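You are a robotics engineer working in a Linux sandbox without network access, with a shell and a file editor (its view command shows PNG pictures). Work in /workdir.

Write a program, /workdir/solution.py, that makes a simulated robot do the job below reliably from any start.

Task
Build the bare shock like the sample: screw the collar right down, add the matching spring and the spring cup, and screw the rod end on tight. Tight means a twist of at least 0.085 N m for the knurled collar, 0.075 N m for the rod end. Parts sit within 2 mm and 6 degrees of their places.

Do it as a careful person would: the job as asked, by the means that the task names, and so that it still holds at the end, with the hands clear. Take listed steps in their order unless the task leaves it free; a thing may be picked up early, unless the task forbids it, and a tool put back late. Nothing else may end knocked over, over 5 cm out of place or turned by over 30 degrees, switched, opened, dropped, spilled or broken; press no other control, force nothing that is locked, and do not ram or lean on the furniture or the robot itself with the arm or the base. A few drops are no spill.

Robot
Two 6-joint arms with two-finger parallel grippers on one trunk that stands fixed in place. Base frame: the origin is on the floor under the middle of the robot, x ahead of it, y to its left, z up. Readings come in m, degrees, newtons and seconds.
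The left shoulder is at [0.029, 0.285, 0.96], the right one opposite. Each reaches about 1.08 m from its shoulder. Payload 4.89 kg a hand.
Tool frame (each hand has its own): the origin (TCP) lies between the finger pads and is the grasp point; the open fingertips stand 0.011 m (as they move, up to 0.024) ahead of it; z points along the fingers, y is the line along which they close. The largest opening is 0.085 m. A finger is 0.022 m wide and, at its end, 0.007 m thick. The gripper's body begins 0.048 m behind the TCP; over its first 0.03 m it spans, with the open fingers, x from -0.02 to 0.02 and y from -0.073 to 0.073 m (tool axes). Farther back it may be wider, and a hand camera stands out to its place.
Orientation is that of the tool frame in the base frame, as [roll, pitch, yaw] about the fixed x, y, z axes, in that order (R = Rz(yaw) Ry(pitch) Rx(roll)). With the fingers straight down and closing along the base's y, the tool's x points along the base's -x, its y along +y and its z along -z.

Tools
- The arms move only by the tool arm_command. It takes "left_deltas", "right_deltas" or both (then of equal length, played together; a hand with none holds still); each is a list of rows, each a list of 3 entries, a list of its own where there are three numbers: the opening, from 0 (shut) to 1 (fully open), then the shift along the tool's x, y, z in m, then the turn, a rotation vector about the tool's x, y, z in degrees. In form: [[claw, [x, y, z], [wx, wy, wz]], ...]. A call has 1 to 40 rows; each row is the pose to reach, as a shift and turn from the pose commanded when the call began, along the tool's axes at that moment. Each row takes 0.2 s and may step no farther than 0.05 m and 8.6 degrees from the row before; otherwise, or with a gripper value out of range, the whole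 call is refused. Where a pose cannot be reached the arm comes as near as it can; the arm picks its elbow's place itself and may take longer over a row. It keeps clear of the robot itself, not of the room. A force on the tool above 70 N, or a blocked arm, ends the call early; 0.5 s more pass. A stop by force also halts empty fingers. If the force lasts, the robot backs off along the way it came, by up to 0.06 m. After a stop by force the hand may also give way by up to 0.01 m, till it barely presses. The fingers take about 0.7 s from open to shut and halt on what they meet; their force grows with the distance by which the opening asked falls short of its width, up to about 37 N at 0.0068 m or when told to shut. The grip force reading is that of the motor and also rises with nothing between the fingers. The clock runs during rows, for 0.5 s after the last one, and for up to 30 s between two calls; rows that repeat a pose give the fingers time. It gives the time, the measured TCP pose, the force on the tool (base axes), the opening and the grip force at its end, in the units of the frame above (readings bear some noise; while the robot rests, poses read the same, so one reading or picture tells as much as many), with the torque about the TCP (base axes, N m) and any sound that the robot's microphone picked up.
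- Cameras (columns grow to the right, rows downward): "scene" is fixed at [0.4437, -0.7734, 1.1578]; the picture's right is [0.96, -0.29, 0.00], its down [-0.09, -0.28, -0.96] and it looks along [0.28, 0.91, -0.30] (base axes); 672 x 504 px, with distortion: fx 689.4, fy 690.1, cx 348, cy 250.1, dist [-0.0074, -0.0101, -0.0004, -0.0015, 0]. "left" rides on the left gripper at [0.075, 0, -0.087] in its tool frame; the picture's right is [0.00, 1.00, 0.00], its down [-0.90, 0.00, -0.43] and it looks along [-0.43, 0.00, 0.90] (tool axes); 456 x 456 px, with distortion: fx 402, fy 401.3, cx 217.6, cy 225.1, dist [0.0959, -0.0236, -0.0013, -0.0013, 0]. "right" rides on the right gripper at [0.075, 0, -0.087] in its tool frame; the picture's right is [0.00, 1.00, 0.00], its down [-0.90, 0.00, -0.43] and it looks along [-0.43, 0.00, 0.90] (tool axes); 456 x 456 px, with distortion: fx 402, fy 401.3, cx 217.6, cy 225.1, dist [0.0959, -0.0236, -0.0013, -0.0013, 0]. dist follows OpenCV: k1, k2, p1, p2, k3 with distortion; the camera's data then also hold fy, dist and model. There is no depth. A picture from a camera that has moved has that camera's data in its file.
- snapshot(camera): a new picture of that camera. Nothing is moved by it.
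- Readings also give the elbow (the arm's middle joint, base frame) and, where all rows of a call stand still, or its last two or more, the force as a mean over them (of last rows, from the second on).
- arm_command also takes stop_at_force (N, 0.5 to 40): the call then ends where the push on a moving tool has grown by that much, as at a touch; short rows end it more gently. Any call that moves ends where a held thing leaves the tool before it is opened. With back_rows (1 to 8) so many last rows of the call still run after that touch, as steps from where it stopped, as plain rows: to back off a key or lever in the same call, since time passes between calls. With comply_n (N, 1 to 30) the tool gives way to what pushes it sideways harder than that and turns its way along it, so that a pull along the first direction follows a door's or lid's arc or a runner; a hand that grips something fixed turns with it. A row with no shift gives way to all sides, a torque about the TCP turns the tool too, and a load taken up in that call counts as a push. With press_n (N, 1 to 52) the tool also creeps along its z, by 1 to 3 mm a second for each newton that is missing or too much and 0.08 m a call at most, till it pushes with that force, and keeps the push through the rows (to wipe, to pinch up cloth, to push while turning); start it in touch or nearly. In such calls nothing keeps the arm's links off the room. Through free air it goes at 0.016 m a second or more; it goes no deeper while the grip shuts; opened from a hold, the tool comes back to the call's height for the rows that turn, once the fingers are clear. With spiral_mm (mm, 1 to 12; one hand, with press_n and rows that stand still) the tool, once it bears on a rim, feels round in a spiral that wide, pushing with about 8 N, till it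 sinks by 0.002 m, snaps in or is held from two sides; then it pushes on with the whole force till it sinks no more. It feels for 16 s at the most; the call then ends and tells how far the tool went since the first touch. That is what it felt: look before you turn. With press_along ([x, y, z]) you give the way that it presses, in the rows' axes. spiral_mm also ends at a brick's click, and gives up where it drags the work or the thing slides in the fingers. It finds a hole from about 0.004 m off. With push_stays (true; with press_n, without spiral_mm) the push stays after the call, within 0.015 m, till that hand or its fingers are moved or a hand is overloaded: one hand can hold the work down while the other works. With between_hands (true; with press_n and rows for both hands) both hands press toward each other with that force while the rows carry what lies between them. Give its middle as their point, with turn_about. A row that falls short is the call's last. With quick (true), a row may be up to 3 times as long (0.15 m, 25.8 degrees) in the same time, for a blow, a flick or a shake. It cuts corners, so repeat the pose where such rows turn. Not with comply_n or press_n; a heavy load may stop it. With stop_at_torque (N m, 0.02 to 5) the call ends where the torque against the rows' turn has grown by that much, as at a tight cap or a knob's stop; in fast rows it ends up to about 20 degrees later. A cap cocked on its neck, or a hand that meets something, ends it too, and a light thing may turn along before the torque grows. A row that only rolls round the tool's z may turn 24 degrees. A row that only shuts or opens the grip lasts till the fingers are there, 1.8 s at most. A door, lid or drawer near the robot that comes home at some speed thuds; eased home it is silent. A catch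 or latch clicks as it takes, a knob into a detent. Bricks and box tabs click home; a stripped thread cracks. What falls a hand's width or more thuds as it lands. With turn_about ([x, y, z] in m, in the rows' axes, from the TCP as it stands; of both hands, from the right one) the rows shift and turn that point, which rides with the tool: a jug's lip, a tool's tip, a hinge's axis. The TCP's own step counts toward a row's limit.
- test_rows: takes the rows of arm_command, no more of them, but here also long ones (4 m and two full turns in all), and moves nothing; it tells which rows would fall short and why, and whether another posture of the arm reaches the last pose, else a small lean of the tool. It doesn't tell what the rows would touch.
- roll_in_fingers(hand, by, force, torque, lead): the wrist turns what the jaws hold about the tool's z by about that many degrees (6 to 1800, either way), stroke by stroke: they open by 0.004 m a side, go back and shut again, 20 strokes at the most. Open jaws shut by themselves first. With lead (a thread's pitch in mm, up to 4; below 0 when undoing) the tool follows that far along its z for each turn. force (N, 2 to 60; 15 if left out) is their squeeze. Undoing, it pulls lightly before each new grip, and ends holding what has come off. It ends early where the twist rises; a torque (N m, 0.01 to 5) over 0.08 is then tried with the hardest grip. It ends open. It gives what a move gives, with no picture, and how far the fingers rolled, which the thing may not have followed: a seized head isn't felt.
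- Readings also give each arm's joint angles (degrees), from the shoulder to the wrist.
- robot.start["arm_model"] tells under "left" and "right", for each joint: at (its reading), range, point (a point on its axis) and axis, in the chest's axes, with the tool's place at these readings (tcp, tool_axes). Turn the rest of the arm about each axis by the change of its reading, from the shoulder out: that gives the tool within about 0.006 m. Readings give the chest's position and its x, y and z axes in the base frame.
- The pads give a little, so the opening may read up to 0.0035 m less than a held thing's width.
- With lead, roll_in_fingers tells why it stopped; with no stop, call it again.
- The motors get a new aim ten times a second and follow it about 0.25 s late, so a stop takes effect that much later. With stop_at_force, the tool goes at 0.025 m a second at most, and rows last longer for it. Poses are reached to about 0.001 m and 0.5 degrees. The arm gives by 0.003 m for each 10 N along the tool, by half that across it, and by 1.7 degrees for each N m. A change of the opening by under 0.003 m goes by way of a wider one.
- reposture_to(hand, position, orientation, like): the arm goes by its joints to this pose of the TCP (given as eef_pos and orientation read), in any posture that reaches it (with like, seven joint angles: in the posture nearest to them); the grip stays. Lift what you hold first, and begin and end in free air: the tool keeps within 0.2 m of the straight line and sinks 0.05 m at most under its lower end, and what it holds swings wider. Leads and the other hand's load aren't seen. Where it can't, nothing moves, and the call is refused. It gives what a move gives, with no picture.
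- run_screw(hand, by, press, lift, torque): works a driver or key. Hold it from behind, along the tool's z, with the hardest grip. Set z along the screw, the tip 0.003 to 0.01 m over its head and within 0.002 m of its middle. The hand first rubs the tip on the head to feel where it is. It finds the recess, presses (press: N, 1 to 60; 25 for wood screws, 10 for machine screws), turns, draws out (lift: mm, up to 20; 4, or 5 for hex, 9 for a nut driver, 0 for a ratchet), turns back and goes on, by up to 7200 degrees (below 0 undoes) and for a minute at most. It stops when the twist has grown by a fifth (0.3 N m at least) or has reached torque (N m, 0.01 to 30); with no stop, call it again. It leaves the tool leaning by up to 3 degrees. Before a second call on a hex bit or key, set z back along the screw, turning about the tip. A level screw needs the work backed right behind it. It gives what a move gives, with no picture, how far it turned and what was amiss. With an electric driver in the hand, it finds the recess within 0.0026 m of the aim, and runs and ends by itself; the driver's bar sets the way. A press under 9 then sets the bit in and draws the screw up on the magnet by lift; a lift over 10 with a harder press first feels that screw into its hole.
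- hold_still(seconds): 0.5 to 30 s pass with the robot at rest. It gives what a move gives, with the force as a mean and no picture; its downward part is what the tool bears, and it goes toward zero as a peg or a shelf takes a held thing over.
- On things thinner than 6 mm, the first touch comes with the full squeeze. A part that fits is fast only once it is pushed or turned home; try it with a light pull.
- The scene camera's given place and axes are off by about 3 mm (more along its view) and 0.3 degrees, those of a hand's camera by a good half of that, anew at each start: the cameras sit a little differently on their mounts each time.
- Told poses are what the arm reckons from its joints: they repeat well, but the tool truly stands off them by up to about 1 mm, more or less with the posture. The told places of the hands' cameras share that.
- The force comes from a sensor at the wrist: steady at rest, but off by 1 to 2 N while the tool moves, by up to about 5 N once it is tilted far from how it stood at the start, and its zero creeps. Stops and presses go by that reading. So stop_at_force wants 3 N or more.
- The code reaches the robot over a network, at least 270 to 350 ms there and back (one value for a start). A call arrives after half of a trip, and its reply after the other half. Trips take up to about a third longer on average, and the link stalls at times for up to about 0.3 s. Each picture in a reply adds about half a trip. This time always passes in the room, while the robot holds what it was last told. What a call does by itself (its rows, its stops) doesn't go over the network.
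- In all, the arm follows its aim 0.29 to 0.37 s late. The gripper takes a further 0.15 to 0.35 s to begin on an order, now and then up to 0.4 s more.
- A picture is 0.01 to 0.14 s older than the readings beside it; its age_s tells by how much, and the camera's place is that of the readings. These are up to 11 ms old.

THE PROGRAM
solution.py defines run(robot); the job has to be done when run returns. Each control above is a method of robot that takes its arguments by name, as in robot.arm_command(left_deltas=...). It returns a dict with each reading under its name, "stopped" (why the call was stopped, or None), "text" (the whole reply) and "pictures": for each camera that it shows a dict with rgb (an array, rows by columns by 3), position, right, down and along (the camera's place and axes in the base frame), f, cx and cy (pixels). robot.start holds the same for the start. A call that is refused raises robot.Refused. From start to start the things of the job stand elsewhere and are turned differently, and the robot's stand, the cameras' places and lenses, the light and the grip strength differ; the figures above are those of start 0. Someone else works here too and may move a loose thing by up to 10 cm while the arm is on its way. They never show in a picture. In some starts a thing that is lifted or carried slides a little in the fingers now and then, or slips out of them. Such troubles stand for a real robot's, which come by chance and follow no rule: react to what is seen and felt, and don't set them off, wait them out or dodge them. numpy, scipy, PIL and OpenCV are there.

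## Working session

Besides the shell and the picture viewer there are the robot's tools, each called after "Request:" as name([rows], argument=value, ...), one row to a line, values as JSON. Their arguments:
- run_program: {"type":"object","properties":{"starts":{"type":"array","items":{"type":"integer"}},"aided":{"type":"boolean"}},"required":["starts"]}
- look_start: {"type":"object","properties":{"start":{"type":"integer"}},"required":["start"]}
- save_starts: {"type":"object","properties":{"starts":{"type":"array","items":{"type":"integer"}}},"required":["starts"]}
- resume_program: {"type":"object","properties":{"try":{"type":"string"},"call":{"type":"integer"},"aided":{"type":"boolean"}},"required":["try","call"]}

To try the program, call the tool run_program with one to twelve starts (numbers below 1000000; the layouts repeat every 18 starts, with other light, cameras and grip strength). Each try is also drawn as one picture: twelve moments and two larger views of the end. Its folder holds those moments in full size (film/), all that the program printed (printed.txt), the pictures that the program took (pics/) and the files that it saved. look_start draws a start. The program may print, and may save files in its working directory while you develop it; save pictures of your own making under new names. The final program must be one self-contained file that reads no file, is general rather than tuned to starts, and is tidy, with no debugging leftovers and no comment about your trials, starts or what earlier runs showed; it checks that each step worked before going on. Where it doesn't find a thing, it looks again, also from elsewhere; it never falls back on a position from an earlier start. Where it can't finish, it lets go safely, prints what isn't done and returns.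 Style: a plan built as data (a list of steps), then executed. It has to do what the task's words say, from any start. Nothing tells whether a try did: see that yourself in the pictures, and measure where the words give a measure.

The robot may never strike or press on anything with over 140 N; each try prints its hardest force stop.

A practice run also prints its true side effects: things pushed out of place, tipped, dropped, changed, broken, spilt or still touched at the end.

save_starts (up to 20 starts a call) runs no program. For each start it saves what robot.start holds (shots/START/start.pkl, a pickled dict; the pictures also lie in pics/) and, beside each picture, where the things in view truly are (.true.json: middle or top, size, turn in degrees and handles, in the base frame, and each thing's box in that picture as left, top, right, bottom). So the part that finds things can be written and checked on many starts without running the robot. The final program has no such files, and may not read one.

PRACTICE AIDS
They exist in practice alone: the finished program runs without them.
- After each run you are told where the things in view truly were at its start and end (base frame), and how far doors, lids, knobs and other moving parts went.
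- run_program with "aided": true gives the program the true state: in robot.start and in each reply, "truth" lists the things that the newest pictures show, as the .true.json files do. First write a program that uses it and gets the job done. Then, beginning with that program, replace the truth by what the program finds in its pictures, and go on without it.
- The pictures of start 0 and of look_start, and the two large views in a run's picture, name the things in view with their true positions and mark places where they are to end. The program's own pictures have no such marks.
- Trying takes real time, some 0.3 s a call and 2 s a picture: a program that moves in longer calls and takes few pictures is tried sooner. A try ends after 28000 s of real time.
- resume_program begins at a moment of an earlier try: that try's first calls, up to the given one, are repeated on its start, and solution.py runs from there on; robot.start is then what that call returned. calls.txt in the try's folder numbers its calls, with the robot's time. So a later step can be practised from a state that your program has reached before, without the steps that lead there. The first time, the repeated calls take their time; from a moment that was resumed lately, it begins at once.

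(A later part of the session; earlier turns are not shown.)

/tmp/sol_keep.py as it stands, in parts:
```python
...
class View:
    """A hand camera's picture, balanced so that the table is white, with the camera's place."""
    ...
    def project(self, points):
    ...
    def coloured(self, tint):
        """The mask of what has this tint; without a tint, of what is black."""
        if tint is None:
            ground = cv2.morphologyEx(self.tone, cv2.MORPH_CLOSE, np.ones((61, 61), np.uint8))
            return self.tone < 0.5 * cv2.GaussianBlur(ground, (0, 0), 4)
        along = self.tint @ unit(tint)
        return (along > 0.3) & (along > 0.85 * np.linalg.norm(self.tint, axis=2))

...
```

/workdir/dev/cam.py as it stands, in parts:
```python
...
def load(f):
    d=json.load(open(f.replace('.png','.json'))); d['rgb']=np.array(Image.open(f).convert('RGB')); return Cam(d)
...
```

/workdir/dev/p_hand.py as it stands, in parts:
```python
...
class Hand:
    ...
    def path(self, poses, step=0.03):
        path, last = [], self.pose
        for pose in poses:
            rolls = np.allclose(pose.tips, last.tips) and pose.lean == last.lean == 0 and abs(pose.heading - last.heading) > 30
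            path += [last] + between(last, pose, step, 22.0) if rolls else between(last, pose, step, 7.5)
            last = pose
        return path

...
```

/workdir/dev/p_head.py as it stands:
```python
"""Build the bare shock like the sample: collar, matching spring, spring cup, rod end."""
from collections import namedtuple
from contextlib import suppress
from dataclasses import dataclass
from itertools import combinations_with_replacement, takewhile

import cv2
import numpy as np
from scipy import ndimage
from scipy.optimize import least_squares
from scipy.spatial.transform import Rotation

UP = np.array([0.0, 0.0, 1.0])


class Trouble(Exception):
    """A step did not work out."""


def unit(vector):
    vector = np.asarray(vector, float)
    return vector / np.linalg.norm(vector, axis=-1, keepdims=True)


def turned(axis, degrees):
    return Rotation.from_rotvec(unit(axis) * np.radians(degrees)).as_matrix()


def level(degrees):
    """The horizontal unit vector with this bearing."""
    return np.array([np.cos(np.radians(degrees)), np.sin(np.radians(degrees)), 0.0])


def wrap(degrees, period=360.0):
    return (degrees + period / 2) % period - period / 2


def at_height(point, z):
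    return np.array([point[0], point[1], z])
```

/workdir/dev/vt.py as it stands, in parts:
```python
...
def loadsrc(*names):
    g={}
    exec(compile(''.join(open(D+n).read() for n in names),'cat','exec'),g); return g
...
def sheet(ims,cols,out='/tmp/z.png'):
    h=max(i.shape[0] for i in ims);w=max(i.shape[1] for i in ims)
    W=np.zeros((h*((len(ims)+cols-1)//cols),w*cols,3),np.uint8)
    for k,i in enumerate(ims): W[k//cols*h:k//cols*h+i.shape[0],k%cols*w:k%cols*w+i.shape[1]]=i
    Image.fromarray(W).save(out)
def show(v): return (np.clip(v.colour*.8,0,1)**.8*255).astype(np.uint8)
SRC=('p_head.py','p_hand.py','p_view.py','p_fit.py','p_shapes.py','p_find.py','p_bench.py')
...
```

```bash
cd /workdir/dev; cat p_task.py; cat p_debug.py p_d1.py p_drop.py
```

```text
# ---------------------------------------------------------------- the work

CARRY = 0.13            # the fingertips' height over the table on the way: above both shocks
NEAR = 0.055            # their height for a close look at a loose part
PRESS = 0.0035          # the arm is aimed this much lower while it screws, which keeps the stand from turning along
LOOKOUTS = [(0.77, 0.12, 0), (0.77, -0.07, 0), (0.70, 0.27, 0), (0.70, -0.20, 0), (0.66, 0.03, 0),
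            (0.82, 0.17, -50), (0.82, -0.12, 60), (0.74, 0.05, -75), (0.74, -0.03, 75)]      # x, y, heading

# A part that has fallen over is taken at one lean, with the fingertips so far ahead of its middle, and let go at another.
Righting = namedtuple("Righting", "take_lean ahead leave_lean")
RIGHTING = {"lying": Righting(30, -0.0015, -60), "upturned": Righting(48, 0.0075, -68)}

Hold = namedtuple("Hold", "part foot origin")       # foot: from the fingertips, with the heading taken as zero


def rights(sighting, lean):
    """Whether a grasp at this lean is one that rights a fallen part."""
    return sighting.rest in RIGHTING and lean == RIGHTING[sighting.rest].take_lean


class Builder:
    """Does the steps of the plan with whichever hand suits each of them."""

    def __init__(self, robot):
        self.robot, self.bench = robot, Bench()
        self.hands = [Hand(robot, "left"), Hand(robot, "right")]
        self.hand = self.hold = None
        self.tables = {}            # the table's height as each hand's camera measures it
        self.blocked = []           # poses that the hand could not get down to
        self.brought = set()        # the parts that have been carried toward the shock
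        self.turns = {}             # how far each part has been screwed on
        self.last_heading = 0.0     # with which the newest part on the shock was let go

    # ---- getting about

    def height(self, above):
        return self.bench.table + above

    def rise(self):
        hand = self.hand
        if hand.pose.tips[2] < self.height(CARRY) - 0.003:
            hand.move(hand.pose.at(self.height(CARRY)), step=0.02)

    def descend(self, pose):
        """Go down among things, ready to stop at a touch."""
        if self.hand.feel(pose, 6) and self.hand.tips[2] > pose.tips[2] + 0.002:
            self.blocked.append(pose)
            raise Trouble("the hand met something on its way down")

    def park(self):
        if self.hand:
            self.rise()
            hand, back = self.hand, self.hand.pose.tips - [0.12, 0, 0]
            self.hand = None
            hand.move(*hand.route(Pose(at_height(back, max(back[2], self.height(0.2))), hand.outward(back), 10.0)),
                      hand.rest, step=0.04)

    def travel(self, hand, goal, opening=None):
        """Bring a hand to a pose over the work, with the other hand out of its way."""
        if hand is self.hand:
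            self.rise()
        else:
            self.park()
            self.hand = hand
            self.bench.table = self.tables.get(hand, self.bench.table)
            front = at_height(goal.tips - [0.12, 0, 0], max(goal.tips[2], self.height(0.2)))
            hand.move(Pose(front, hand.outward(front), 10.0), opening=opening, step=0.04)
        hand.move(*hand.route(goal), opening=opening)

    # ---- looking

    def calibrate_cameras(self):
        for hand in self.hands:
            pictures = [self.robot.start["pictures"][hand.side]] if hand.width > FULL_OPENING - 0.001 else []
            hand.move(hand.rest, opening=FULL_OPENING, step=0.04)
            mount, share = calibrate(hand.mount, pictures + [hand.snapshot()])
            if share < 0.6:
                raise Trouble(f"the {hand.side} camera does not show its fingers clearly")
            hand.mount = mount

    def search(self, found, first=()):
        """Look down from one place after another until found() says so."""
        for x, y, heading in [*first, *LOOKOUTS]:
            if found():
                return
            tips = np.array([x, y, self.height(0.22)])
            hand = max(self.hands, key=lambda hand: hand.slack(Pose(tips, heading, 0)) + 0.04 * (hand is self.hand))
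            pose = hand.least_lean(tips, heading)
            if pose:
                self.travel(hand, pose, opening=FULL_OPENING)
                view = hand.look()
                self.bench.note_stands(view)
                self.bench.note_parts(view)
        if not found():
            raise Trouble("not everything that is needed can be seen")

    def survey(self):
        bench = self.bench
        self.search(lambda: bench.stand and bench.sample and all(part in bench.loose for part in PARTS))

    def refit_stand(self, view):
        bench, first = self.bench, self.hand not in self.tables
        guess = bench.stand._replace(place=at_height(bench.stand.place, bench.table))
        fits = (fit_stand(view, guess._replace(yaw=guess.yaw + turn), solids_of(bench.fitted), 0.003 if first else 0.0001)
                for turn in (0, -6, -12, 6, -18, -24, -30, -36))
        stand = next((stand for stand, share in fits if share > 0.62), None)
        if stand:
            bench.stand = stand
            bench.table = self.tables.setdefault(self.hand, stand.place[2])
        return stand is not None

    def look_at_stand(self, hand, lean=None, opening=None):
        """Hover over the shock and measure where it is; returns the picture."""
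        for _ in range(3):
            tips = at_height(self.bench.stand.place, self.height(CARRY))
            pose = hand.least_lean(tips) if lean is None else Pose(tips, hand.outward(tips), lean)
            if pose is None or hand.slack(pose) < 0:
                raise Trouble(f"the shock is out of the {hand.side} hand's reach")
            self.travel(hand, pose, opening=opening)
            view = hand.look()
            if self.hold:
                view.clear &= ~ndimage.binary_dilation(view.filled(self.held_foot() + self.hold.part.hull), iterations=3)
            if self.refit_stand(view):
                if np.hypot(*(self.bench.stand.place - tips)[:2]) < 0.008:
                    return view
            elif self.hold:
                raise Trouble("the stand is not where it was")
            else:
                old = self.bench.stand
                self.search(lambda: self.bench.stand is not old, [(old.place[0] - 0.08, old.place[1], 0)])
        raise Trouble("the stand cannot be measured")

    def shock_shows(self, feet):
        """Whether the shock, seen from one side or another, bears these parts with their feet at these heights."""
        hand = self.hand or self.hands[0]
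        for swing in (0, 35, -35):
            place = self.bench.stand.place
            heading = hand.outward(place) + swing
            pose = Pose(at_height(place - 0.04 * level(heading), self.height(CARRY)), heading, 26)
            if hand.reaches(pose):
                self.travel(hand, pose, opening=0.06)
                view = hand.look()
                self.refit_stand(view)
                if all(sits_at(view, part, at_height(self.bench.stand.place, self.height(z))) for part, z in feet.items()):
                    return True
        return False

    def look_at_part(self, part):
        """Find a loose part and see it from close by, with the hand ready to take it; returns the grasp."""
        bench = self.bench
        for _ in range(6):
            self.search(lambda: part in bench.loose)
            hand, grasp = self.choose_grasp(part)
            if hand not in self.tables:
                bench.note_parts(self.look_at_stand(hand, opening=0.06))
                continue
            before = bench.loose[part]
            self.travel(hand, grasp.at(self.height(CARRY)), opening=part.width + 0.011)
            self.descend(grasp.at(before.place[2] + NEAR))
            if part in bench.note_parts(hand.look()):
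                now = bench.loose[part]
                turn = wrap(now.yaw - before.yaw, part.symmetry(now.rest)) if part.symmetry(now.rest) else 0
                if now.rest == before.rest and np.linalg.norm(now.place - before.place) < 0.004 and abs(turn) < 12:
                    return grasp.shifted(now.place - before.place)._replace(heading=grasp.heading + turn)
            else:
                bench.loose.pop(part, None)
                x, y = before.place[:2]
                self.search(lambda: part in bench.loose, [(x - 0.02, y, hand.outward(before.place))])
        raise Trouble(f"the {part.name} does not stay where it is seen")

    # ---- taking parts and setting them down

    def grasps(self, part, hand):
        """The headings and leans with which a hand can take a part, each with a measure of its drawbacks."""
        sighting = self.bench.loose[part]
        above, outward = at_height(sighting.place, self.height(CARRY)), hand.outward(sighting.place)
        if sighting.rest != "upright":
            lying, lean = sighting.rest == "lying", RIGHTING[sighting.rest].take_lean
            for turn in (0, 180) if lying else range(0, 360, 15):
                heading = outward + wrap(sighting.yaw + turn - outward)
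                if turn == 180 or part is not ROD_END:
                    yield heading, lean, 0.02 * abs(heading - outward)
                steepest = hand.least_lean(above, heading)
                if steepest and steepest.lean < lean:
                    yield heading, steepest.lean, 8 + 0.3 * steepest.lean
            return
        at_shock = hand.least_lean(at_height(self.bench.stand.place, above[2]))
        swings = [(swing, 0) for swing in range(-150, 151, 15)]
        if part is ROD_END:
            swings = [(wrap(sighting.yaw - outward, 180) + turn + skew, abs(skew) / 8 + 4 * (turn % 180 > 0))
                      for turn in range(-180, 181, 90) for skew in (-12, 0, 12)]
        for swing, drawback in swings:
            steepest = hand.least_lean(above, outward + swing)
            if steepest and at_shock:
                lean = max(steepest.lean, at_shock.lean)
                yield steepest.heading, lean, drawback + 0.3 * lean + 0.015 * abs(swing)

    def merit(self, pose, opening, obstacles):
        """How well a pose keeps clear of things, and of the ways down that were found blocked."""
        tried = sum(np.hypot(*(pose.tips - other.tips)[:2]) < 0.02 and abs(wrap(pose.heading - other.heading, 180)) < 35
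                    for other in self.blocked)
        return np.interp(clearance(pose, opening, obstacles), [0, 0.008, 0.02], [0, 15, 19]) - 15 * tried

    def choose_grasp(self, part):
        sighting = self.bench.loose[part]
        obstacles, options = self.bench.obstacles(sighting.place, part), []
        for hand in self.hands:
            for heading, lean, drawback in self.grasps(part, hand):
                lowest = 0.001 + PAD * np.sin(np.radians(lean))
                pose = Pose(sighting.place + UP * max(lowest, part.hold * (sighting.rest == "upright")), heading, lean)
                if rights(sighting, lean):
                    pose = pose.shifted(RIGHTING[sighting.rest].ahead * level(heading))
                if hand.reaches(pose) and hand.reaches(pose.at(self.height(CARRY))):
                    merit = self.merit(pose, part.width + 0.011, obstacles) - drawback + 1.5 * (hand is self.hand)
                    options.append((merit, hand, pose))
        if not options:
            raise Trouble(f"the {part.name} is out of reach")
        return max(options, key=lambda option: option[0])[1:]

    def choose_landing(self, part, sighting, grasp):
        """Where to set down a fallen part: on its foot, or else as it lay, but so that it can be righted next."""
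        hand, options = self.hand, []
        lean, above, turn = grasp.lean, grasp.tips[2] - sighting.place[2], sighting.yaw - grasp.heading
        if rights(sighting, lean):
            lean, above, turn = RIGHTING[sighting.rest].leave_lean, 0.02 if part is CUP else part.height / 2 + 0.0015, 0
        for spot in self.bench.spots():
            obstacles = self.bench.obstacles(spot)
            room = np.hypot(*(obstacles - spot)[:, :2].T).min(initial=0.05)
            for swing in range(-150, 151, 15):
                pose = Pose(spot + UP * above, hand.outward(spot) + swing, lean)
                if abs(wrap(swing + turn)) >= 120 and hand.reaches(pose) and hand.reaches(pose.at(self.height(CARRY))):
                    options.append((self.merit(pose, part.width + 0.011, obstacles) + 500 * room, pose))
        if not options:
            raise Trouble(f"there is no place to set the {part.name} down")
        return max(options, key=lambda option: option[0])[1]

    def held_foot(self):
        return self.hand.tips + turned(UP, self.hand.pose.heading) @ self.hold.foot

    def check_grip(self, part):
        if not self.hand.grips_something or self.hand.width > part.width + 0.0045:
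            self.hold = None
            raise Trouble(f"the {part.name} is not between the fingers")

    def set_down(self, pose):
        hand = self.hand
        self.travel(hand, pose.at(self.height(CARRY)))
        hand.feel(pose.shifted(-UP * 0.003), 4)
        if hand.tips[2] > pose.tips[2] + 0.012:
            self.blocked.append(pose)
            raise Trouble("the hand met something on its way down")
        hand.move(hand.pose.shifted(UP * 0.001), free=False)
        self.hold = None
        hand.release()
        self.rise()

    def take(self, part):
        """Get a part into the fingers upright; one that has fallen over is first set on its foot."""
        for _ in range(5):
            grasp = self.look_at_part(part)
            hand, sighting = self.hand, self.bench.loose[part]
            hand.move(grasp.at(hand.pose.tips[2]))
            self.descend(grasp)
            hand.grip(part.grip)
            del self.bench.loose[part]
            self.check_grip(part)
            self.hold = Hold(part, turned(UP, -hand.pose.heading) @ (sighting.place - hand.tips) * [1, 0, 1], grasp)
            if sighting.rest == "upright":
                return
            landing = self.choose_landing(part, sighting, grasp)
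            self.set_down(landing)
            x, y = landing.tips[:2]
            self.search(lambda: part in self.bench.loose, [(x - 0.02, y, 0)])
        raise Trouble(f"the {part.name} does not stay on its foot")

    # ---- putting parts on

    def bears(self, part, foot):
        """Look whether the shock bears a part at this height, over the parts before it, and note the answer."""
        below = PARTS[:PARTS.index(part)]
        self.bench.fitted = below + [part]
        if not self.shock_shows({**{other: other.home for other in below}, part: foot}):
            self.bench.fitted = below
        return part in self.bench.fitted

    def put_on(self, part):
        if part in self.brought and self.bears(part, part.seat):
            return
        self.take(part)
        self.brought.add(part)
        self.turns.pop(part, None)
        hand = self.hand
        self.look_at_stand(hand, self.hold.origin.lean)
        self.check_grip(part)
        axis = self.bench.stand.place

        def with_foot_at(z):
            return hand.pose._replace(tips=at_height(axis, self.height(z)) - (self.held_foot() - hand.tips))

        def push_home():
            hand.feel(with_foot_at(part.seat - 0.004), 8, step=0.002)
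            self.check_grip(part)
            return self.held_foot()[2] < self.height(part.seat + 0.0015)

        for _ in range(3):
            hand.move(with_foot_at(part.entry + 0.012), with_foot_at(part.entry + 0.006), step=0.012)
            if np.hypot(*(self.held_foot() - axis)[:2]) < 0.0004:
                break
        if not push_home():
            hand.play([(hand.opening, hand.pose)] * 4, press_n=5, spiral_mm=3, press_along=(hand.axes.T @ -UP).tolist())
            if not push_home():
                raise Trouble(f"the {part.name} does not go on")
        self.hold, self.last_heading = None, hand.pose.heading
        hand.release()
        if not self.bears(part, part.seat):
            raise Trouble(f"the {part.name} is not seen on the shock")

    # ---- screwing

    def stroke(self, hand, tips, opening):
        """The lean, and the first and last heading, of the longest clockwise stroke round the shock's axis."""
        obstacles = self.bench.obstacles(tips, self.bench.stand)
        obstacles, outward = obstacles[obstacles[:, 2] > self.height(0.03)], hand.outward(tips)

        def limit(lean, way):
            poses = (Pose(tips, outward + swing * way, lean) for swing in range(5, 180, 5))
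            free = takewhile(lambda pose: hand.reaches(pose) and clearance(pose, opening, obstacles) > 0.004, poses)
            return outward + 5 * way * len(list(free))

        for lean in (0, 8, 12, 16, 20, 24, 28):
            if hand.reaches(Pose(tips, outward, lean)):
                first, last = limit(lean, 1), limit(lean, -1)
                spare = (first - last + 0.1) % 90
                if first - last > 89:
                    return lean, first - spare / 2, last + spare / 2
        return None

    def turn_part(self, part, last, twists):
        """Turn the gripped part on to a heading, in ever smaller steps toward its seat; returns whether it is tight."""
        hand, thread = self.hand, part.thread
        while hand.pose.heading > last + 1:
            angle = hand.pose.heading - last
            if max(twists[-2:], default=0) > 0.06:
                angle = min(angle, thread.nudge)
            else:
                angle = min(angle, max(thread.step, 360 * (thread.turns - 0.75 - self.turns[part])))
            hand.move(hand.pose._replace(heading=hand.pose.heading - angle), free=False)
            self.turns[part] += angle / 360
            twists.append(hand.twist)
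            loaded = sum(twist > 0.07 for twist in twists[-30:])
            if len(twists) > 2 and np.mean(twists[-3:]) > thread.tight + (0.055 if loaded < 10 else 0.03):
                return True
            if loaded > 20 or self.turns[part] > thread.turns + 3:
                raise Trouble(f"the {part.name} turns without getting tight")
        return False

    def screw(self, part):
        bench, thread, gap = self.bench, part.thread, part.width + 0.01
        if part in self.turns:
            self.put_on(part)
        self.turns.setdefault(part, 0.0)

        def tips():
            foot = max(part.home, part.seat - thread.pitch * self.turns[part])
            return at_height(bench.stand.place, self.height(foot + thread.hold))

        strokes = {hand: self.stroke(hand, tips(), gap) for hand in self.hands}
        hand = min(self.hands, key=lambda hand: strokes[hand][0] - (hand is self.hand) if strokes[hand] else 99)
        if strokes[hand] is None:
            raise Trouble("neither hand can turn round the shock")
        lean, first, last = strokes[hand]
        self.look_at_stand(hand, opening=gap)
        start = Pose(tips(), first - (first - self.last_heading) % 90, lean)
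        self.travel(hand, start.at(self.height(CARRY)))
        self.descend(start)
        twists, tight = [], False
        while not tight:
            hand.move(start)
            hand.grip(part.grip)
            self.check_grip(part)
            hand.move(start.shifted(-UP * PRESS), free=False)
            tight = self.turn_part(part, last, twists)
            self.last_heading = hand.pose.heading
            hand.move(hand.pose._replace(tips=tips()), free=False)
            hand.grip(gap)
            start = Pose(tips(), first, lean)
        if not self.bears(part, part.home):
            raise Trouble(f"the {part.name} is not seen right down")

    # ---- ending

    def let_go(self):
        """Put back whatever is held and raise the hand."""
        hand = self.hand
        if hand is None:
            return
        hand.take_measured()
        if self.hold and hand.grips_something:
            self.set_down(self.hold.origin)
        self.hold = None
        hand.release()
        self.rise()


Step = namedtuple("Step", "what action arguments")

PLAN = [
    Step("set up the cameras", Builder.calibrate_cameras, ()),
    Step("find the stand, the sample and the parts", Builder.survey, ()),
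    Step("put the collar on", Builder.put_on, (COLLAR,)),
    Step("screw the collar right down", Builder.screw, (COLLAR,)),
    Step("put the matching spring on", Builder.put_on, (SPRING,)),
    Step("put the spring cup on", Builder.put_on, (CUP,)),
    Step("put the rod end on", Builder.put_on, (ROD_END,)),
    Step("screw the rod end tight", Builder.screw, (ROD_END,)),
]
TRIES = 5


def carry_out(builder, step):
    for _ in range(TRIES):
        try:
            step.action(builder, *step.arguments)
            return True
        except (Trouble, builder.robot.Refused) as trouble:
            print(f"{step.what}: {trouble}")
            with suppress(Trouble, builder.robot.Refused):
                builder.let_go()
    return False


def run(robot):
    builder = Builder(robot)
    done = len(list(takewhile(lambda step: carry_out(builder, step), PLAN)))
    with suppress(Trouble, robot.Refused):
        builder.park()
    print("Not done: " + "; ".join(step.what for step in PLAN[done:]) if done < len(PLAN) else "The shock is built.")


# ================= development only
import pickle as _pk, sys as _sys, traceback as _tb
_run = run
def run(robot):
    LOG = []; F = open('trace.txt', 'w'); T = {}; B = [None]
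    def who():
        f = _sys._getframe(2); o = []
        while f and f.f_code.co_name != 'carry_out':
            if f.f_code.co_name not in ('play', 'snapshot', '<lambda>', 'wrapped'): o.append(f.f_code.co_name)
            f = f.f_back
        return '<'.join(o[:3])
    def wrapm(name):
        fn = getattr(robot, name)
        def wrapped(**k):
            r = fn(**k); n[0] += 1
            for t in r.get('truth', []): T[t['name']] = t
            b = B[0]
            if name == 'snapshot':
                h = next(h for h in b.hands if h.side == k['camera'])
                LOG.append(dict(r['pictures'][h.side], hand=(h.read('eef_pos'), h.axes, h.width), mount=h.mount, tag=who(), side=h.side, n=n[0], table=b.bench.table, stand=b.bench.stand and tuple(b.bench.stand),
                                sample=b.bench.sample and tuple(b.bench.sample), fitted=[p.name for p in b.bench.fitted], hold=b.hold and (b.hold.part.name, b.hold.foot), pose=tuple(h.pose), truth={t['name']: t for t in r.get('truth', [])}))
                F.write('%d PIC#%d %s %s\n' % (n[0], len(LOG) - 1, who(), ' '.join('%s=%s/%s/%s' % (a[:8], t['centre'], t['yaw'], t['tilt']) for a, t in LOG[-1]['truth'].items() if a in ('knurled collar', 'blue coil spring', 'spring cup', 'rod end', 'shock stand'))))
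            elif 'time' in r:
                s = 'left' if 'left_deltas' in k else 'right' if 'right_deltas' in k else b.hand.side
                A = Rotation.from_euler('xyz', r[s + '_orientation'], degrees=True).as_matrix(); tp = np.array(r[s + '_eef_pos']) + TIP * A[:, 2]
                F.write('%d t%.0f %s %s tips %.4f %.4f %.4f hd %.1f ln %.1f w %.4f F %s tw %.3f %s %s\n' % (n[0], r['time'], s[0], who(), *tp, np.degrees(np.arctan2(-A[0, 1], A[1, 1])), np.degrees(np.arctan2(-A[2, 0], -A[2, 2])), r[s + '_grip_width'], np.round(r[s + '_ft_force'], 1).tolist(),
                        float(np.array(r[s + '_ft_torque']) @ A[:, 2] / A[2, 2]), {a: v for a, v in k.items() if 'deltas' not in a and a != 'press_along'} or '', (r['stopped'] or '') + (' SOUND ' + str(r['sound']) if r.get('sound') else '')))
            F.flush(); return r
        setattr(robot, name, wrapped)
    n = [0]
    for m in ('arm_command', 'snapshot', 'hold_still'): wrapm(m)
    init = Builder.__init__
    def new(self, r): init(self, r); B[0] = self
    Builder.__init__ = new
    for nm in ('move', 'feel', 'grip'):
        def mk(fn):
            def wrapped(self, *a, **k):
                before = B[0].hold
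                r = fn(self, *a, **k)
                if B[0].hold or fn.__name__ == 'grip' and _sys._getframe(1).f_code.co_name == 'take': self.snapshot()
                return r
            return wrapped
        setattr(Hand, nm, mk(getattr(Hand, nm)))
    import builtins; pr = builtins.print
    globals()['print'] = lambda *a: (pr('[%d]' % n[0], *a), F.write('## ' + ' '.join(map(str, a)) + '\n'))
    globals()['note'] = lambda *a: F.write('# ' + ' '.join(map(str, a)) + '\n')
    try: _run(robot)
    except Exception: pr(_tb.format_exc()[-700:])
    _pk.dump(LOG, open('log.pkl', 'wb')); F.close()
DROPS = [(ROD_END, "tip"), (SPRING, "tip"), (ROD_END, "drop"), (CUP, "flip")]


# ================= practice only: knock parts over on purpose and have them righted
def topple(self, part, how):
    rng = np.random.default_rng(int(self.robot.start["right_eef_pos"][0] * 1e4) + len(self.blocked) + int(self.hand.reading["time"]))
    self.take(part); hand = self.hand
    spot = self.bench.spots()[rng.integers(10)]
    if how == "flip":
        self.set_down(self.hold.origin)
        grasp = self.look_at_part(part); s = self.bench.loose[part]._replace(rest="upturned"); self.bench.loose[part] = s
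        hand, grasp = self.choose_grasp(part); self.travel(hand, grasp.at(self.height(CARRY)), opening=part.width + .011)
        self.descend(grasp); hand.grip(0); del self.bench.loose[part]
        self.set_down(self.choose_landing(part, s, grasp))
    else:
        for _ in range(50):
            pose = Pose(spot + UP * (0.035 if how == "tip" else 0.12), hand.outward(spot) + rng.uniform(-150, 150), -50 if how == "tip" else rng.uniform(-25, 25))
            if hand.reaches(pose) and hand.reaches(pose.at(self.height(CARRY))) and clearance(pose, .04, self.bench.obstacles(spot)) > .01: break
        self.travel(hand, pose.at(self.height(CARRY))); hand.move(pose); self.hold = None; hand.release(); self.rise()
    print("toppled", part.name, how)
    self.search(lambda: part in self.bench.loose, [(spot[0] - .02, spot[1], 0)])
    print("seen", part.name, self.bench.loose[part].rest)

def fetch(self, part):
    self.take(part); self.set_down(self.hold.origin); print("fetched", part.name)

PLAN[2:] = [Step("%s %s" % (n, p.name), f, a) for p, how in DROPS for n, f, a in (("topple", topple, (p, how)), ("fetch", fetch, (p,)))]
```

```bash
cd /workdir/dev; cat vt.py; cat rep.py
```

```text
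import pickle,sys,os,numpy as np,cv2
from PIL import Image
D='/workdir/dev/'
def loadsrc(*names):
    g={}
    exec(compile(''.join(open(D+n).read() for n in names),'cat','exec'),g); return g
def logs(pattern='/workdir/runs/009_start*/log.pkl'):
    import glob
    return {f.split('/')[-2]:pickle.load(open(f,'rb')) for f in sorted(glob.glob(pattern))}
def sheet(ims,cols,out='/tmp/z.png'):
    h=max(i.shape[0] for i in ims);w=max(i.shape[1] for i in ims)
    W=np.zeros((h*((len(ims)+cols-1)//cols),w*cols,3),np.uint8)
    for k,i in enumerate(ims): W[k//cols*h:k//cols*h+i.shape[0],k%cols*w:k%cols*w+i.shape[1]]=i
    Image.fromarray(W).save(out)
def show(v): return (np.clip(v.colour*.8,0,1)**.8*255).astype(np.uint8)
SRC=('p_head.py','p_hand.py','p_view.py','p_fit.py','p_shapes.py','p_find.py','p_bench.py')
NOM=(np.array([.075,0,-.0868]),np.array([[0,1,0],[-np.cos(.445),0,-np.sin(.445)],[-np.sin(.445),0,np.cos(.445)]]))
def startpic(s,side):
    import json; f=f'/workdir/runs/{s}/pics/000_{side}.png'; d=json.load(open(f[:-3]+'json')); d['rgb']=np.array(Image.open(f).convert('RGB')); return d
"""rep.py RUNPREFIX [-v]: one compact block per run"""
import sys,glob,re,pickle,numpy as np
N={'collar':'knurled collar','spring':'blue coil spring','spring cup':'spring cup','rod end':'rod end'}
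for d in sorted(glob.glob('/workdir/runs/%s*'%sys.argv[1]),key=lambda d:(d.split('_start')[0],int(d.split('start')[-1]))):
    try: T=open(d+'/trace.txt').read().split('\n'); L=pickle.load(open(d+'/log.pkl','rb'))
    except Exception as e: print(d,e); continue
    s=int(d.split('start')[-1]); print('==',d.split('/')[-1],'layout',s%18,[l[3:110] for l in T if l.startswith('##')])
    seq=[];cur=None
    for l in T:
        m=re.match(r'(\d+) t(\d+) (\w) (\S+) tips (\S+) (\S+) (\S+) hd (\S+) ln (\S+) w (\S+) F \[(.*?)\] tw (\S+)(.*)',l)
        if 'SOUND' in l: print('   ',l[:40],l[l.index('SOUND'):][:100])
        if not m: continue
        if 'turn_part' in m[4]:
            if cur is None: cur=[]; seq.append(cur)
            cur.append((float(m[12]),float(m[11].split(',')[2]),float(m[9]),m[3],float(m[10])))
        elif 'shock_shows' in m[4] or 'inspect' in m[4]: cur=None
        if 'spiral' in m[13]: print('    spiral at call',m[1],m[7])
    for c in seq:
        a=np.array([x[0] for x in c]); print('    screw %s ln%.0f n=%d free %.3f+-%.3f max %.2f Fz %.1f last'%(c[-1][3],c[-1][2],len(c),a[:-8].mean(),a[:-8].std(),a[:-8].max(),np.mean([x[1] for x in c[-3:]])),np.round(a[-8:],2).tolist(),'w',c[-1][4])
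    o=[];hand=[]
    for p in L:
        t=p['truth']
        if re.search('inspect|shock_shows',p['tag']) and 'shock stand' in t: o.append('%.0f'%(t['shock stand']['yaw']+90))
        if p['hold'] and N[p['hold'][0]] in t:
            tcp,A,w=p['hand']; tips=tcp+.024*A[:,2]; q=t[N[p['hold'][0]]]
            hand.append((p['hold'][0],p['n'],(np.array(q['centre'])-tips)@A*1000,q['tilt'],tuple(p['hold'][1])))
    if o: print('    stand yaw',o)
    for key in dict.fromkeys((h[0],h[4]) for h in hand):
        H=[h for h in hand if (h[0],h[4])==key]; D=np.array([h[2] for h in H])
        if np.ptp(D,axis=0).max()>1.9 or np.ptp([h[3] for h in H])>2 or '-v' in sys.argv: print('    in hand',key[0],' '.join('%d:%s t%d'%(h[1],np.round(h[2]).astype(int).tolist(),h[3]) for h in H).replace(', ',','))
```

```bash
cd /workdir/runs; grep -E "PIC|##" 014_start57/trace.txt | cut -c1-230 | awk 'NR<400' | grep -vE "move<|feel<|grip<" | cut -c1-60 | head -120
```

```text
2 PIC#0 calibrate_cameras blue coi=[0.727, 0.11, 0.756]/-9.0
4 PIC#1 calibrate_cameras blue coi=[0.727, 0.11, 0.756]/-9.0
7 PIC#2 look<search<survey blue coi=[0.727, 0.11, 0.756]/-9.
11 PIC#3 look<search<survey blue coi=[0.727, 0.11, 0.756]/-9
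13 PIC#4 look<look_at_stand<look_at_part blue coi=[0.727, 0.
16 PIC#5 look<look_at_part<take blue coi=[0.727, 0.11, 0.756
20 PIC#6 take<topple blue coi=[0.727, 0.11, 0.756]/-9.0/0 sp
22 PIC#7 rise<travel<topple blue coi=[0.727, 0.11, 0.756]/-9
24 PIC#8 travel<topple blue coi=[0.727, 0.11, 0.756]/-9.0/0 
26 PIC#9 topple blue coi=[0.727, 0.11, 0.756]/-9.0/0 spring 
## toppled rod end tip
30 PIC#10 look<search<topple blue coi=[0.727, 0.11, 0.756]/-
## seen rod end lying
33 PIC#11 look<look_at_part<take blue coi=[0.727, 0.11, 0.75
37 PIC#12 take<fetch blue coi=[0.727, 0.11, 0.756]/-9.0/0 sp
39 PIC#13 rise<travel<set_down blue coi=[0.727, 0.11, 0.756]
41 PIC#14 travel<set_down<take blue coi=[0.727, 0.11, 0.756]
43 PIC#15 set_down<take<fetch blue coi=[0.727, 0.11, 0.756]/
## fetch rod end: the hand met something on its way down
48 PIC#16 look<search<look_at_part blue coi=[0.727, 0.11, 0.
52 PIC#17 look<search<look_at_part blue coi=[0.727, 0.11, 0.
55 PIC#18 look<look_at_part<take blue coi=[0.727, 0.11, 0.75
59 PIC#19 take<fetch blue coi=[0.727, 0.11, 0.756]/-9.0/0 sp
61 PIC#20 rise<travel<set_down blue coi=[0.727, 0.11, 0.756]
63 PIC#21 travel<set_down<fetch blue coi=[0.727, 0.11, 0.756
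65 PIC#22 set_down<fetch blue coi=[0.727, 0.11, 0.756]/-9.0/
67 PIC#23 set_down<fetch blue coi=[0.727, 0.11, 0.756]/-9.0/
## fetched rod end
72 PIC#24 look<look_at_part<take blue coi=[0.727, 0.11, 0.75
76 PIC#25 take<topple blue coi=[0.727, 0.11, 0.756]/-9.0/0 s
78 PIC#26 rise<travel<topple blue coi=[0.727, 0.109, 0.872]/
80 PIC#27 travel<topple blue coi=[0.762, -0.02, 0.871]/162.0
82 PIC#28 topple blue coi=[0.762, -0.02, 0.777]/162.0/50 spr
## toppled spring tip
86 PIC#29 look<search<topple blue coi=[0.756, -0.035, 0.75]/
90 PIC#30 look<search<topple blue coi=[0.756, -0.035, 0.75]/
94 PIC#31 look<search<topple blue coi=[0.756, -0.035, 0.75]/
98 PIC#32 look<search<topple blue coi=[0.756, -0.035, 0.75]/
102 PIC#33 look<search<topple blue coi=[0.756, -0.035, 0.75]
104 PIC#34 look<search<topple blue coi=[0.756, -0.035, 0.75]
108 PIC#35 look<search<topple blue coi=[0.756, -0.035, 0.75]
112 PIC#36 look<search<topple blue coi=[0.756, -0.035, 0.75]
116 PIC#37 look<search<topple blue coi=[0.756, -0.035, 0.75]
## seen spring lying
118 PIC#38 look<look_at_stand<look_at_part blue coi=[0.756, 
121 PIC#39 look<look_at_part<take blue coi=[0.756, -0.035, 0
124 PIC#40 look<search<look_at_part blue coi=[0.756, -0.035,
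126 PIC#41 look<search<look_at_part blue coi=[0.756, -0.035,
130 PIC#42 look<search<look_at_part blue coi=[0.756, -0.035,
134 PIC#43 look<search<look_at_part blue coi=[0.756, -0.035,
138 PIC#44 look<search<look_at_part blue coi=[0.756, -0.035,
140 PIC#45 look<search<look_at_part blue coi=[0.756, -0.035,
144 PIC#46 look<search<look_at_part blue coi=[0.756, -0.035,
148 PIC#47 look<search<look_at_part blue coi=[0.756, -0.035,
152 PIC#48 look<search<look_at_part blue coi=[0.756, -0.035,
155 PIC#49 look<look_at_part<take blue coi=[0.756, -0.035, 0
158 PIC#50 look<search<look_at_part blue coi=[0.756, -0.035,
160 PIC#51 look<search<look_at_part blue coi=[0.756, -0.035,
164 PIC#52 look<search<look_at_part blue coi=[0.756, -0.035,
168 PIC#53 look<search<look_at_part blue coi=[0.756, -0.035,
172 PIC#54 look<search<look_at_part blue coi=[0.756, -0.035,
174 PIC#55 look<search<look_at_part blue coi=[0.756, -0.035,
178 PIC#56 look<search<look_at_part blue coi=[0.756, -0.035,
182 PIC#57 look<search<look_at_part blue coi=[0.756, -0.035,
186 PIC#58 look<search<look_at_part blue coi=[0.756, -0.035,
189 PIC#59 look<look_at_part<take blue coi=[0.756, -0.035, 0
192 PIC#60 look<search<look_at_part blue coi=[0.756, -0.035,
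194 PIC#61 look<search<look_at_part blue coi=[0.756, -0.035,
198 PIC#62 look<search<look_at_part blue coi=[0.756, -0.035,
202 PIC#63 look<search<look_at_part blue coi=[0.756, -0.035,
206 PIC#64 look<search<look_at_part blue coi=[0.756, -0.035,
208 PIC#65 look<search<look_at_part blue coi=[0.756, -0.035,
212 PIC#66 look<search<look_at_part blue coi=[0.756, -0.035,
216 PIC#67 look<search<look_at_part blue coi=[0.756, -0.035,
220 PIC#68 look<search<look_at_part blue coi=[0.756, -0.035,
223 PIC#69 look<look_at_part<take blue coi=[0.756, -0.035, 0
226 PIC#70 look<search<look_at_part blue coi=[0.756, -0.035,
228 PIC#71 look<search<look_at_part blue coi=[0.756, -0.035,
232 PIC#72 look<search<look_at_part blue coi=[0.756, -0.035,
236 PIC#73 look<search<look_at_part blue coi=[0.756, -0.035,
240 PIC#74 look<search<look_at_part blue coi=[0.756, -0.035,
242 PIC#75 look<search<look_at_part blue coi=[0.756, -0.035,
246 PIC#76 look<search<look_at_part blue coi=[0.756, -0.035,
250 PIC#77 look<search<look_at_part blue coi=[0.756, -0.035,
254 PIC#78 look<search<look_at_part blue coi=[0.756, -0.035,
257 PIC#79 look<look_at_part<take blue coi=[0.756, -0.035, 0
260 PIC#80 look<search<look_at_part blue coi=[0.756, -0.035,
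262 PIC#81 look<search<look_at_part blue coi=[0.756, -0.035,
266 PIC#82 look<search<look_at_part blue coi=[0.756, -0.035,
270 PIC#83 look<search<look_at_part blue coi=[0.756, -0.035,
274 PIC#84 look<search<look_at_part blue coi=[0.756, -0.035,
276 PIC#85 look<search<look_at_part blue coi=[0.756, -0.035,
280 PIC#86 look<search<look_at_part blue coi=[0.756, -0.035,
284 PIC#87 look<search<look_at_part blue coi=[0.756, -0.035,
288 PIC#88 look<search<look_at_part blue coi=[0.756, -0.035,
## fetch spring: the spring does not stay where it is seen
291 PIC#89 look<look_at_part<take blue coi=[0.756, -0.035, 0
294 PIC#90 look<search<look_at_part blue coi=[0.756, -0.035,
296 PIC#91 look<search<look_at_part blue coi=[0.756, -0.035,
300 PIC#92 look<search<look_at_part blue coi=[0.756, -0.035,
304 PIC#93 look<search<look_at_part blue coi=[0.756, -0.035,
308 PIC#94 look<search<look_at_part blue coi=[0.756, -0.035,
310 PIC#95 look<search<look_at_part blue coi=[0.756, -0.035,
314 PIC#96 look<search<look_at_part blue coi=[0.756, -0.035,
318 PIC#97 look<search<look_at_part blue coi=[0.756, -0.035,
322 PIC#98 look<search<look_at_part blue coi=[0.756, -0.035,
325 PIC#99 look<look_at_part<take blue coi=[0.756, -0.035, 0
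328 PIC#100 look<search<look_at_part blue coi=[0.756, -0.035
330 PIC#101 look<search<look_at_part blue coi=[0.756, -0.035
334 PIC#102 look<search<look_at_part blue coi=[0.756, -0.035
338 PIC#103 look<search<look_at_part blue coi=[0.756, -0.035
342 PIC#104 look<search<look_at_part blue coi=[0.756, -0.035
344 PIC#105 look<search<look_at_part blue coi=[0.756, -0.035
348 PIC#106 look<search<look_at_part blue coi=[0.756, -0.035
352 PIC#107 look<search<look_at_part blue coi=[0.756, -0.035
356 PIC#108 look<search<look_at_part blue coi=[0.756, -0.035
359 PIC#109 look<look_at_part<take blue coi=[0.756, -0.035, 
362 PIC#110 look<search<look_at_part blue coi=[0.756, -0.035
364 PIC#111 look<search<look_at_part blue coi=[0.756, -0.035
368 PIC#112 look<search<look_at_part blue coi=[0.756, -0.035
```

```bash
cd /workdir/dev; cat > /tmp/t1.py <<'E'
import sys; sys.path.insert(0,'/workdir/dev')
from vt import *
g=loadsrc(*SRC); globals().update({k:v for k,v in g.items() if not k.startswith('__')})
L=pickle.load(open('/workdir/runs/014_start57/log.pkl','rb'))
ims=[]
for i in (29,30,31,33,35,37,39,40):
    p=L[i]; v=View(p,p['mount'],*p['hand'])
    t=p['truth'].get('blue coil spring')
    c=v.project(np.array(t['centre'])[None])[0].astype(int)
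    m=v.coloured(np.array([-.4,-.1,.5]))
    im=show(v); pad=lambda a:cv2.copyMakeBorder(a,100,100,100,100,0)
    a=pad(im)[c[1]+100-60:c[1]+160,c[0]+40:c[0]+160]; b=pad(np.dstack([m*255]*3).astype(np.uint8))[c[1]+40:c[1]+160,c[0]+40:c[0]+160]
    ims+= [cv2.resize(a,None,fx=2,fy=2,interpolation=cv2.INTER_CUBIC),cv2.resize(b,None,fx=2,fy=2,interpolation=0)]
    print(i,t['centre'],t['yaw'],t['tilt'],c)
sheet(ims,4)
E
python3 /tmp/t1.py; sed -n '/^37 PIC/,/^48 PIC/p' ../runs/014_start57/trace.txt | cut -c1-330
```

```text
29 [0.756, -0.035, 0.75] 169.0 90 [199 152]
30 [0.756, -0.035, 0.75] 169.0 90 [ 18 117]
31 [0.756, -0.035, 0.75] 169.0 90 [263 117]
33 [0.756, -0.035, 0.75] 169.0 90 [413 202]
35 [0.756, -0.035, 0.75] 169.0 90 [ 20 261]
37 [0.756, -0.035, 0.75] 169.0 90 [210 233]
39 [0.756, -0.035, 0.75] 169.0 90 [217 186]
40 [0.756, -0.035, 0.75] 169.0 90 [233 158]
37 PIC#12 take<fetch blue coi=[0.727, 0.11, 0.756]/-9.0/0 spring c=[0.695, -0.084, 0.745]/21.0/0 knurled =[0.798, -0.146, 0.744]/-117.0/0 rod end=[0.714, 0.016, 0.745]/-177.0/92 shock st=[0.826, -0.03, 0.785]/-90.0/0
38 t82 r move<rise<travel tips 0.7140 0.0154 0.8704 hd 92.6 ln 0.2 w 0.0127 F [0.6, -0.4, -0.4] tw -0.010  
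39 PIC#13 rise<travel<set_down blue coi=[0.727, 0.11, 0.756]/-9.0/0 spring c=[0.695, -0.084, 0.745]/21.0/0 knurled =[0.798, -0.146, 0.744]/-117.0/0 rod end=[0.714, 0.016, 0.874]/-177.0/92 shock st=[0.826, -0.03, 0.785]/-90.0/0
40 t89 r move<travel<set_down tips 0.7503 -0.0971 0.8705 hd -110.1 ln -0.1 w 0.0127 F [0.6, 0.2, 0.5] tw -0.010  
41 PIC#14 travel<set_down<take blue coi=[0.727, 0.11, 0.756]/-9.0/0 spring c=[0.695, -0.084, 0.745]/21.0/0 knurled =[0.798, -0.146, 0.744]/-117.0/0 rod end=[0.75, -0.097, 0.874]/-20.0/92 shock st=[0.826, -0.03, 0.785]/-90.0/0
42 t93 r feel<set_down<take tips 0.7507 -0.0977 0.8028 hd -110.0 ln -0.1 w 0.0000 F [-0.4, -0.1, 0.2] tw -0.010 {'stop_at_force': 4} stopped in row 16 (right hand): the held thing left the tool; the commanded pose is now the measured one
43 PIC#15 set_down<take<fetch blue coi=[0.727, 0.11, 0.756]/-9.0/0 spring c=[0.695, -0.084, 0.745]/21.0/0 knurled =[0.798, -0.146, 0.744]/-117.0/0 rod end=[0.76, -0.057, 0.752]/172.0/0 shock st=[0.826, -0.03, 0.785]/-90.0/0
## fetch rod end: the hand met something on its way down
44 t96 r move<rise<let_go tips 0.7506 -0.0979 0.8701 hd -110.0 ln -0.1 w 0.0000 F [0.2, -0.5, 0.2] tw -0.020  
45 t102 r move<park<travel tips 0.5501 -0.2932 0.9994 hd 0.2 ln -0.3 w 0.0000 F [0.1, 0.0, 0.2] tw 0.000  
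46 t104 l move<travel<search tips 0.6498 0.1202 0.9609 hd -27.2 ln 9.8 w 0.0853 F [-0.4, -0.1, 0.4] tw -0.006  
47 t106 l move<travel<search tips 0.7696 0.1204 0.9601 hd 0.0 ln -0.0 w 0.0853 F [-0.1, -0.1, 0.2] tw -0.000  
48 PIC#16 look<search<look_at_part blue coi=[0.727, 0.11, 0.756]/-9.0/0 spring c=[0.695, -0.084, 0.745]/21.0/0 knurled =[0.798, -0.146, 0.744]/-117.0/0 rod end=[0.76, -0.057, 0.752]/172.0/0 shock st=[0.826, -0.03, 0.785]/-90.0/0
```

View /tmp/z.png

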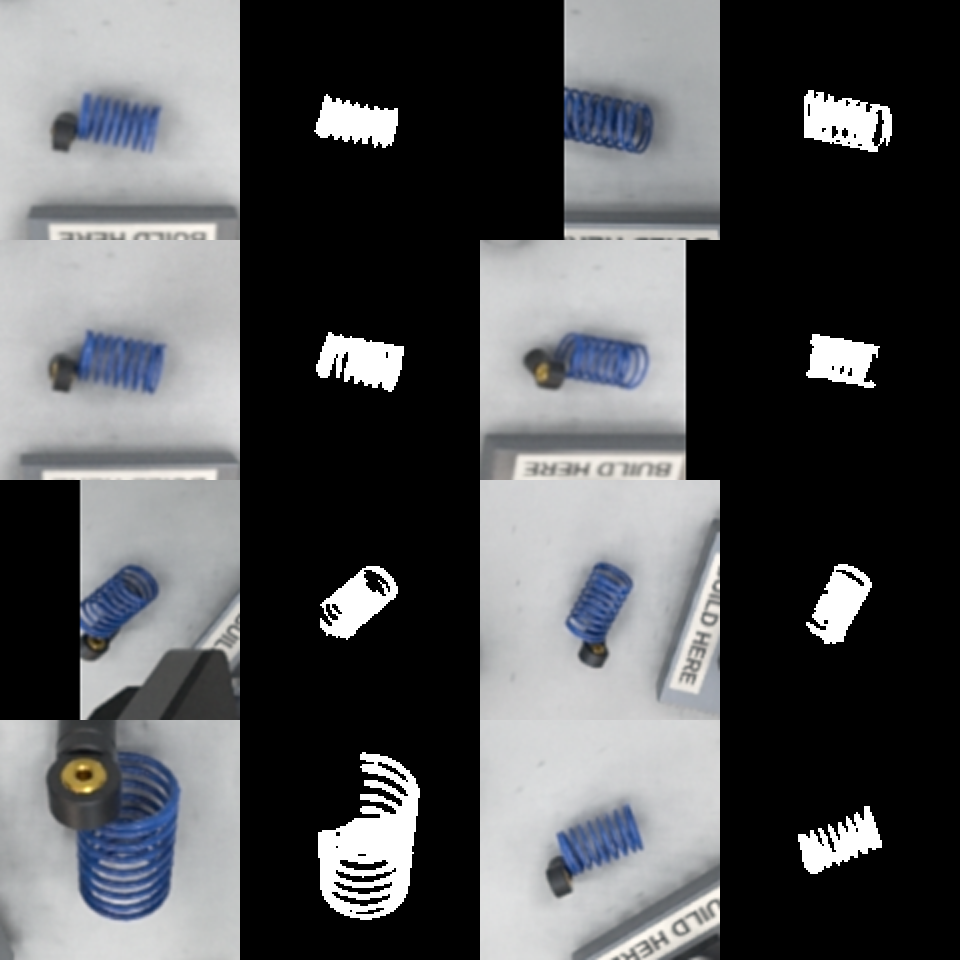

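```bash
cd /workdir/runs; grep -o "rod end=[^ ]* [^ ]* [^ ]*" 014_start57/trace.txt | uniq | head -20; echo; grep -l "left the tool" */trace.txt */printed.txt */calls.txt 2>/dev/null; echo; sed -n '/^24 PIC/,/^31 /p' 014_start45/trace.txt | cut -c1-330 | head -20; grep -n "##" 014_start45/trace.txt | head
```

```text
rod end=[0.702, -0.048, 0.752]/5.0/0
rod end=[0.703, -0.048, 0.752]/5.0/1
rod end=[0.702, -0.048, 0.878]/5.0/1
rod end=[0.718, -0.009, 0.893]/-172.0/56
rod end=[0.717, -0.009, 0.798]/-173.0/56
rod end=[0.714, 0.016, 0.745]/-178.0/90
rod end=[0.714, 0.016, 0.745]/-177.0/92
rod end=[0.714, 0.016, 0.874]/-177.0/92
rod end=[0.75, -0.097, 0.874]/-20.0/92
rod end=[0.76, -0.057, 0.752]/172.0/0
rod end=[0.76, -0.057, 0.752]/172.0/1
rod end=[0.76, -0.057, 0.876]/172.0/1
rod end=[0.759, -0.057, 0.752]/172.0/0
rod end=[0.759, -0.057, 0.753]/172.0/0
rod end=[0.759, -0.057, 0.752]/171.0/0
rod end=[0.759, -0.058, 0.752]/170.0/0

010_start42/trace.txt
012_start48/trace.txt
014_start57/trace.txt
010_start42/printed.txt
012_start48/printed.txt

24 PIC#8 travel<topple blue coi=[0.737, 0.139, 0.756]/-100.0/0 spring c=[0.765, 0.011, 0.745]/-35.0/0 knurled =[0.92, -0.078, 0.744]/-56.0/0 rod end=[0.686, 0.095, 0.873]/7.0/29 shock st=[0.876, 0.02, 0.785]/-90.0/0
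25 t48 r move<topple tips 0.6882 0.0937 0.8563 hd 7.7 ln -22.5 w 0.0109 F [0.4, 0.7, 0.5] tw 0.018  
26 PIC#9 topple blue coi=[0.737, 0.139, 0.756]/-100.0/0 spring c=[0.765, 0.011, 0.745]/-35.0/0 knurled =[0.92, -0.078, 0.744]/-56.0/0 rod end=[0.691, 0.095, 0.861]/7.0/29 shock st=[0.876, 0.02, 0.785]/-90.0/0
27 t50 r grip<release<topple tips 0.6882 0.0937 0.8564 hd 7.7 ln -22.5 w 0.0204 F [0.2, 0.7, 0.5] tw 0.030  
28 t52 r move<rise<topple tips 0.6442 0.0886 0.9416 hd 7.7 ln -22.4 w 0.0204 F [0.2, 1.0, -0.2] tw 0.025  
## toppled rod end tip
29 t58 r move<park<travel tips 0.4250 -0.3481 0.9453 hd 0.9 ln 27.2 w 0.0204 F [-0.2, -0.8, 0.2] tw -0.039  
30 t60 l move<travel<search tips 0.5979 0.1386 0.9592 hd -27.6 ln 9.7 w 0.0853 F [0.1, 0.1, 0.2] tw 0.014  
31 t62 l move<travel<search tips 0.7167 0.1391 0.9591 hd -0.0 ln -0.0 w 0.0853 F [-0.1, 0.4, 0.6] tw -0.010  
29:## toppled rod end tip
64:## topple rod end: not everything that is needed can be seen
95:## topple rod end: not everything that is needed can be seen
126:## topple rod end: not everything that is needed can be seen
157:## topple rod end: not everything that is needed can be seen
188:## topple rod end: not everything that is needed can be seen
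190:## Not done: topple rod end; fetch rod end; topple spring; fetch spring; topple rod end; fetch rod end; topple spring cup; fetch spring cup
```

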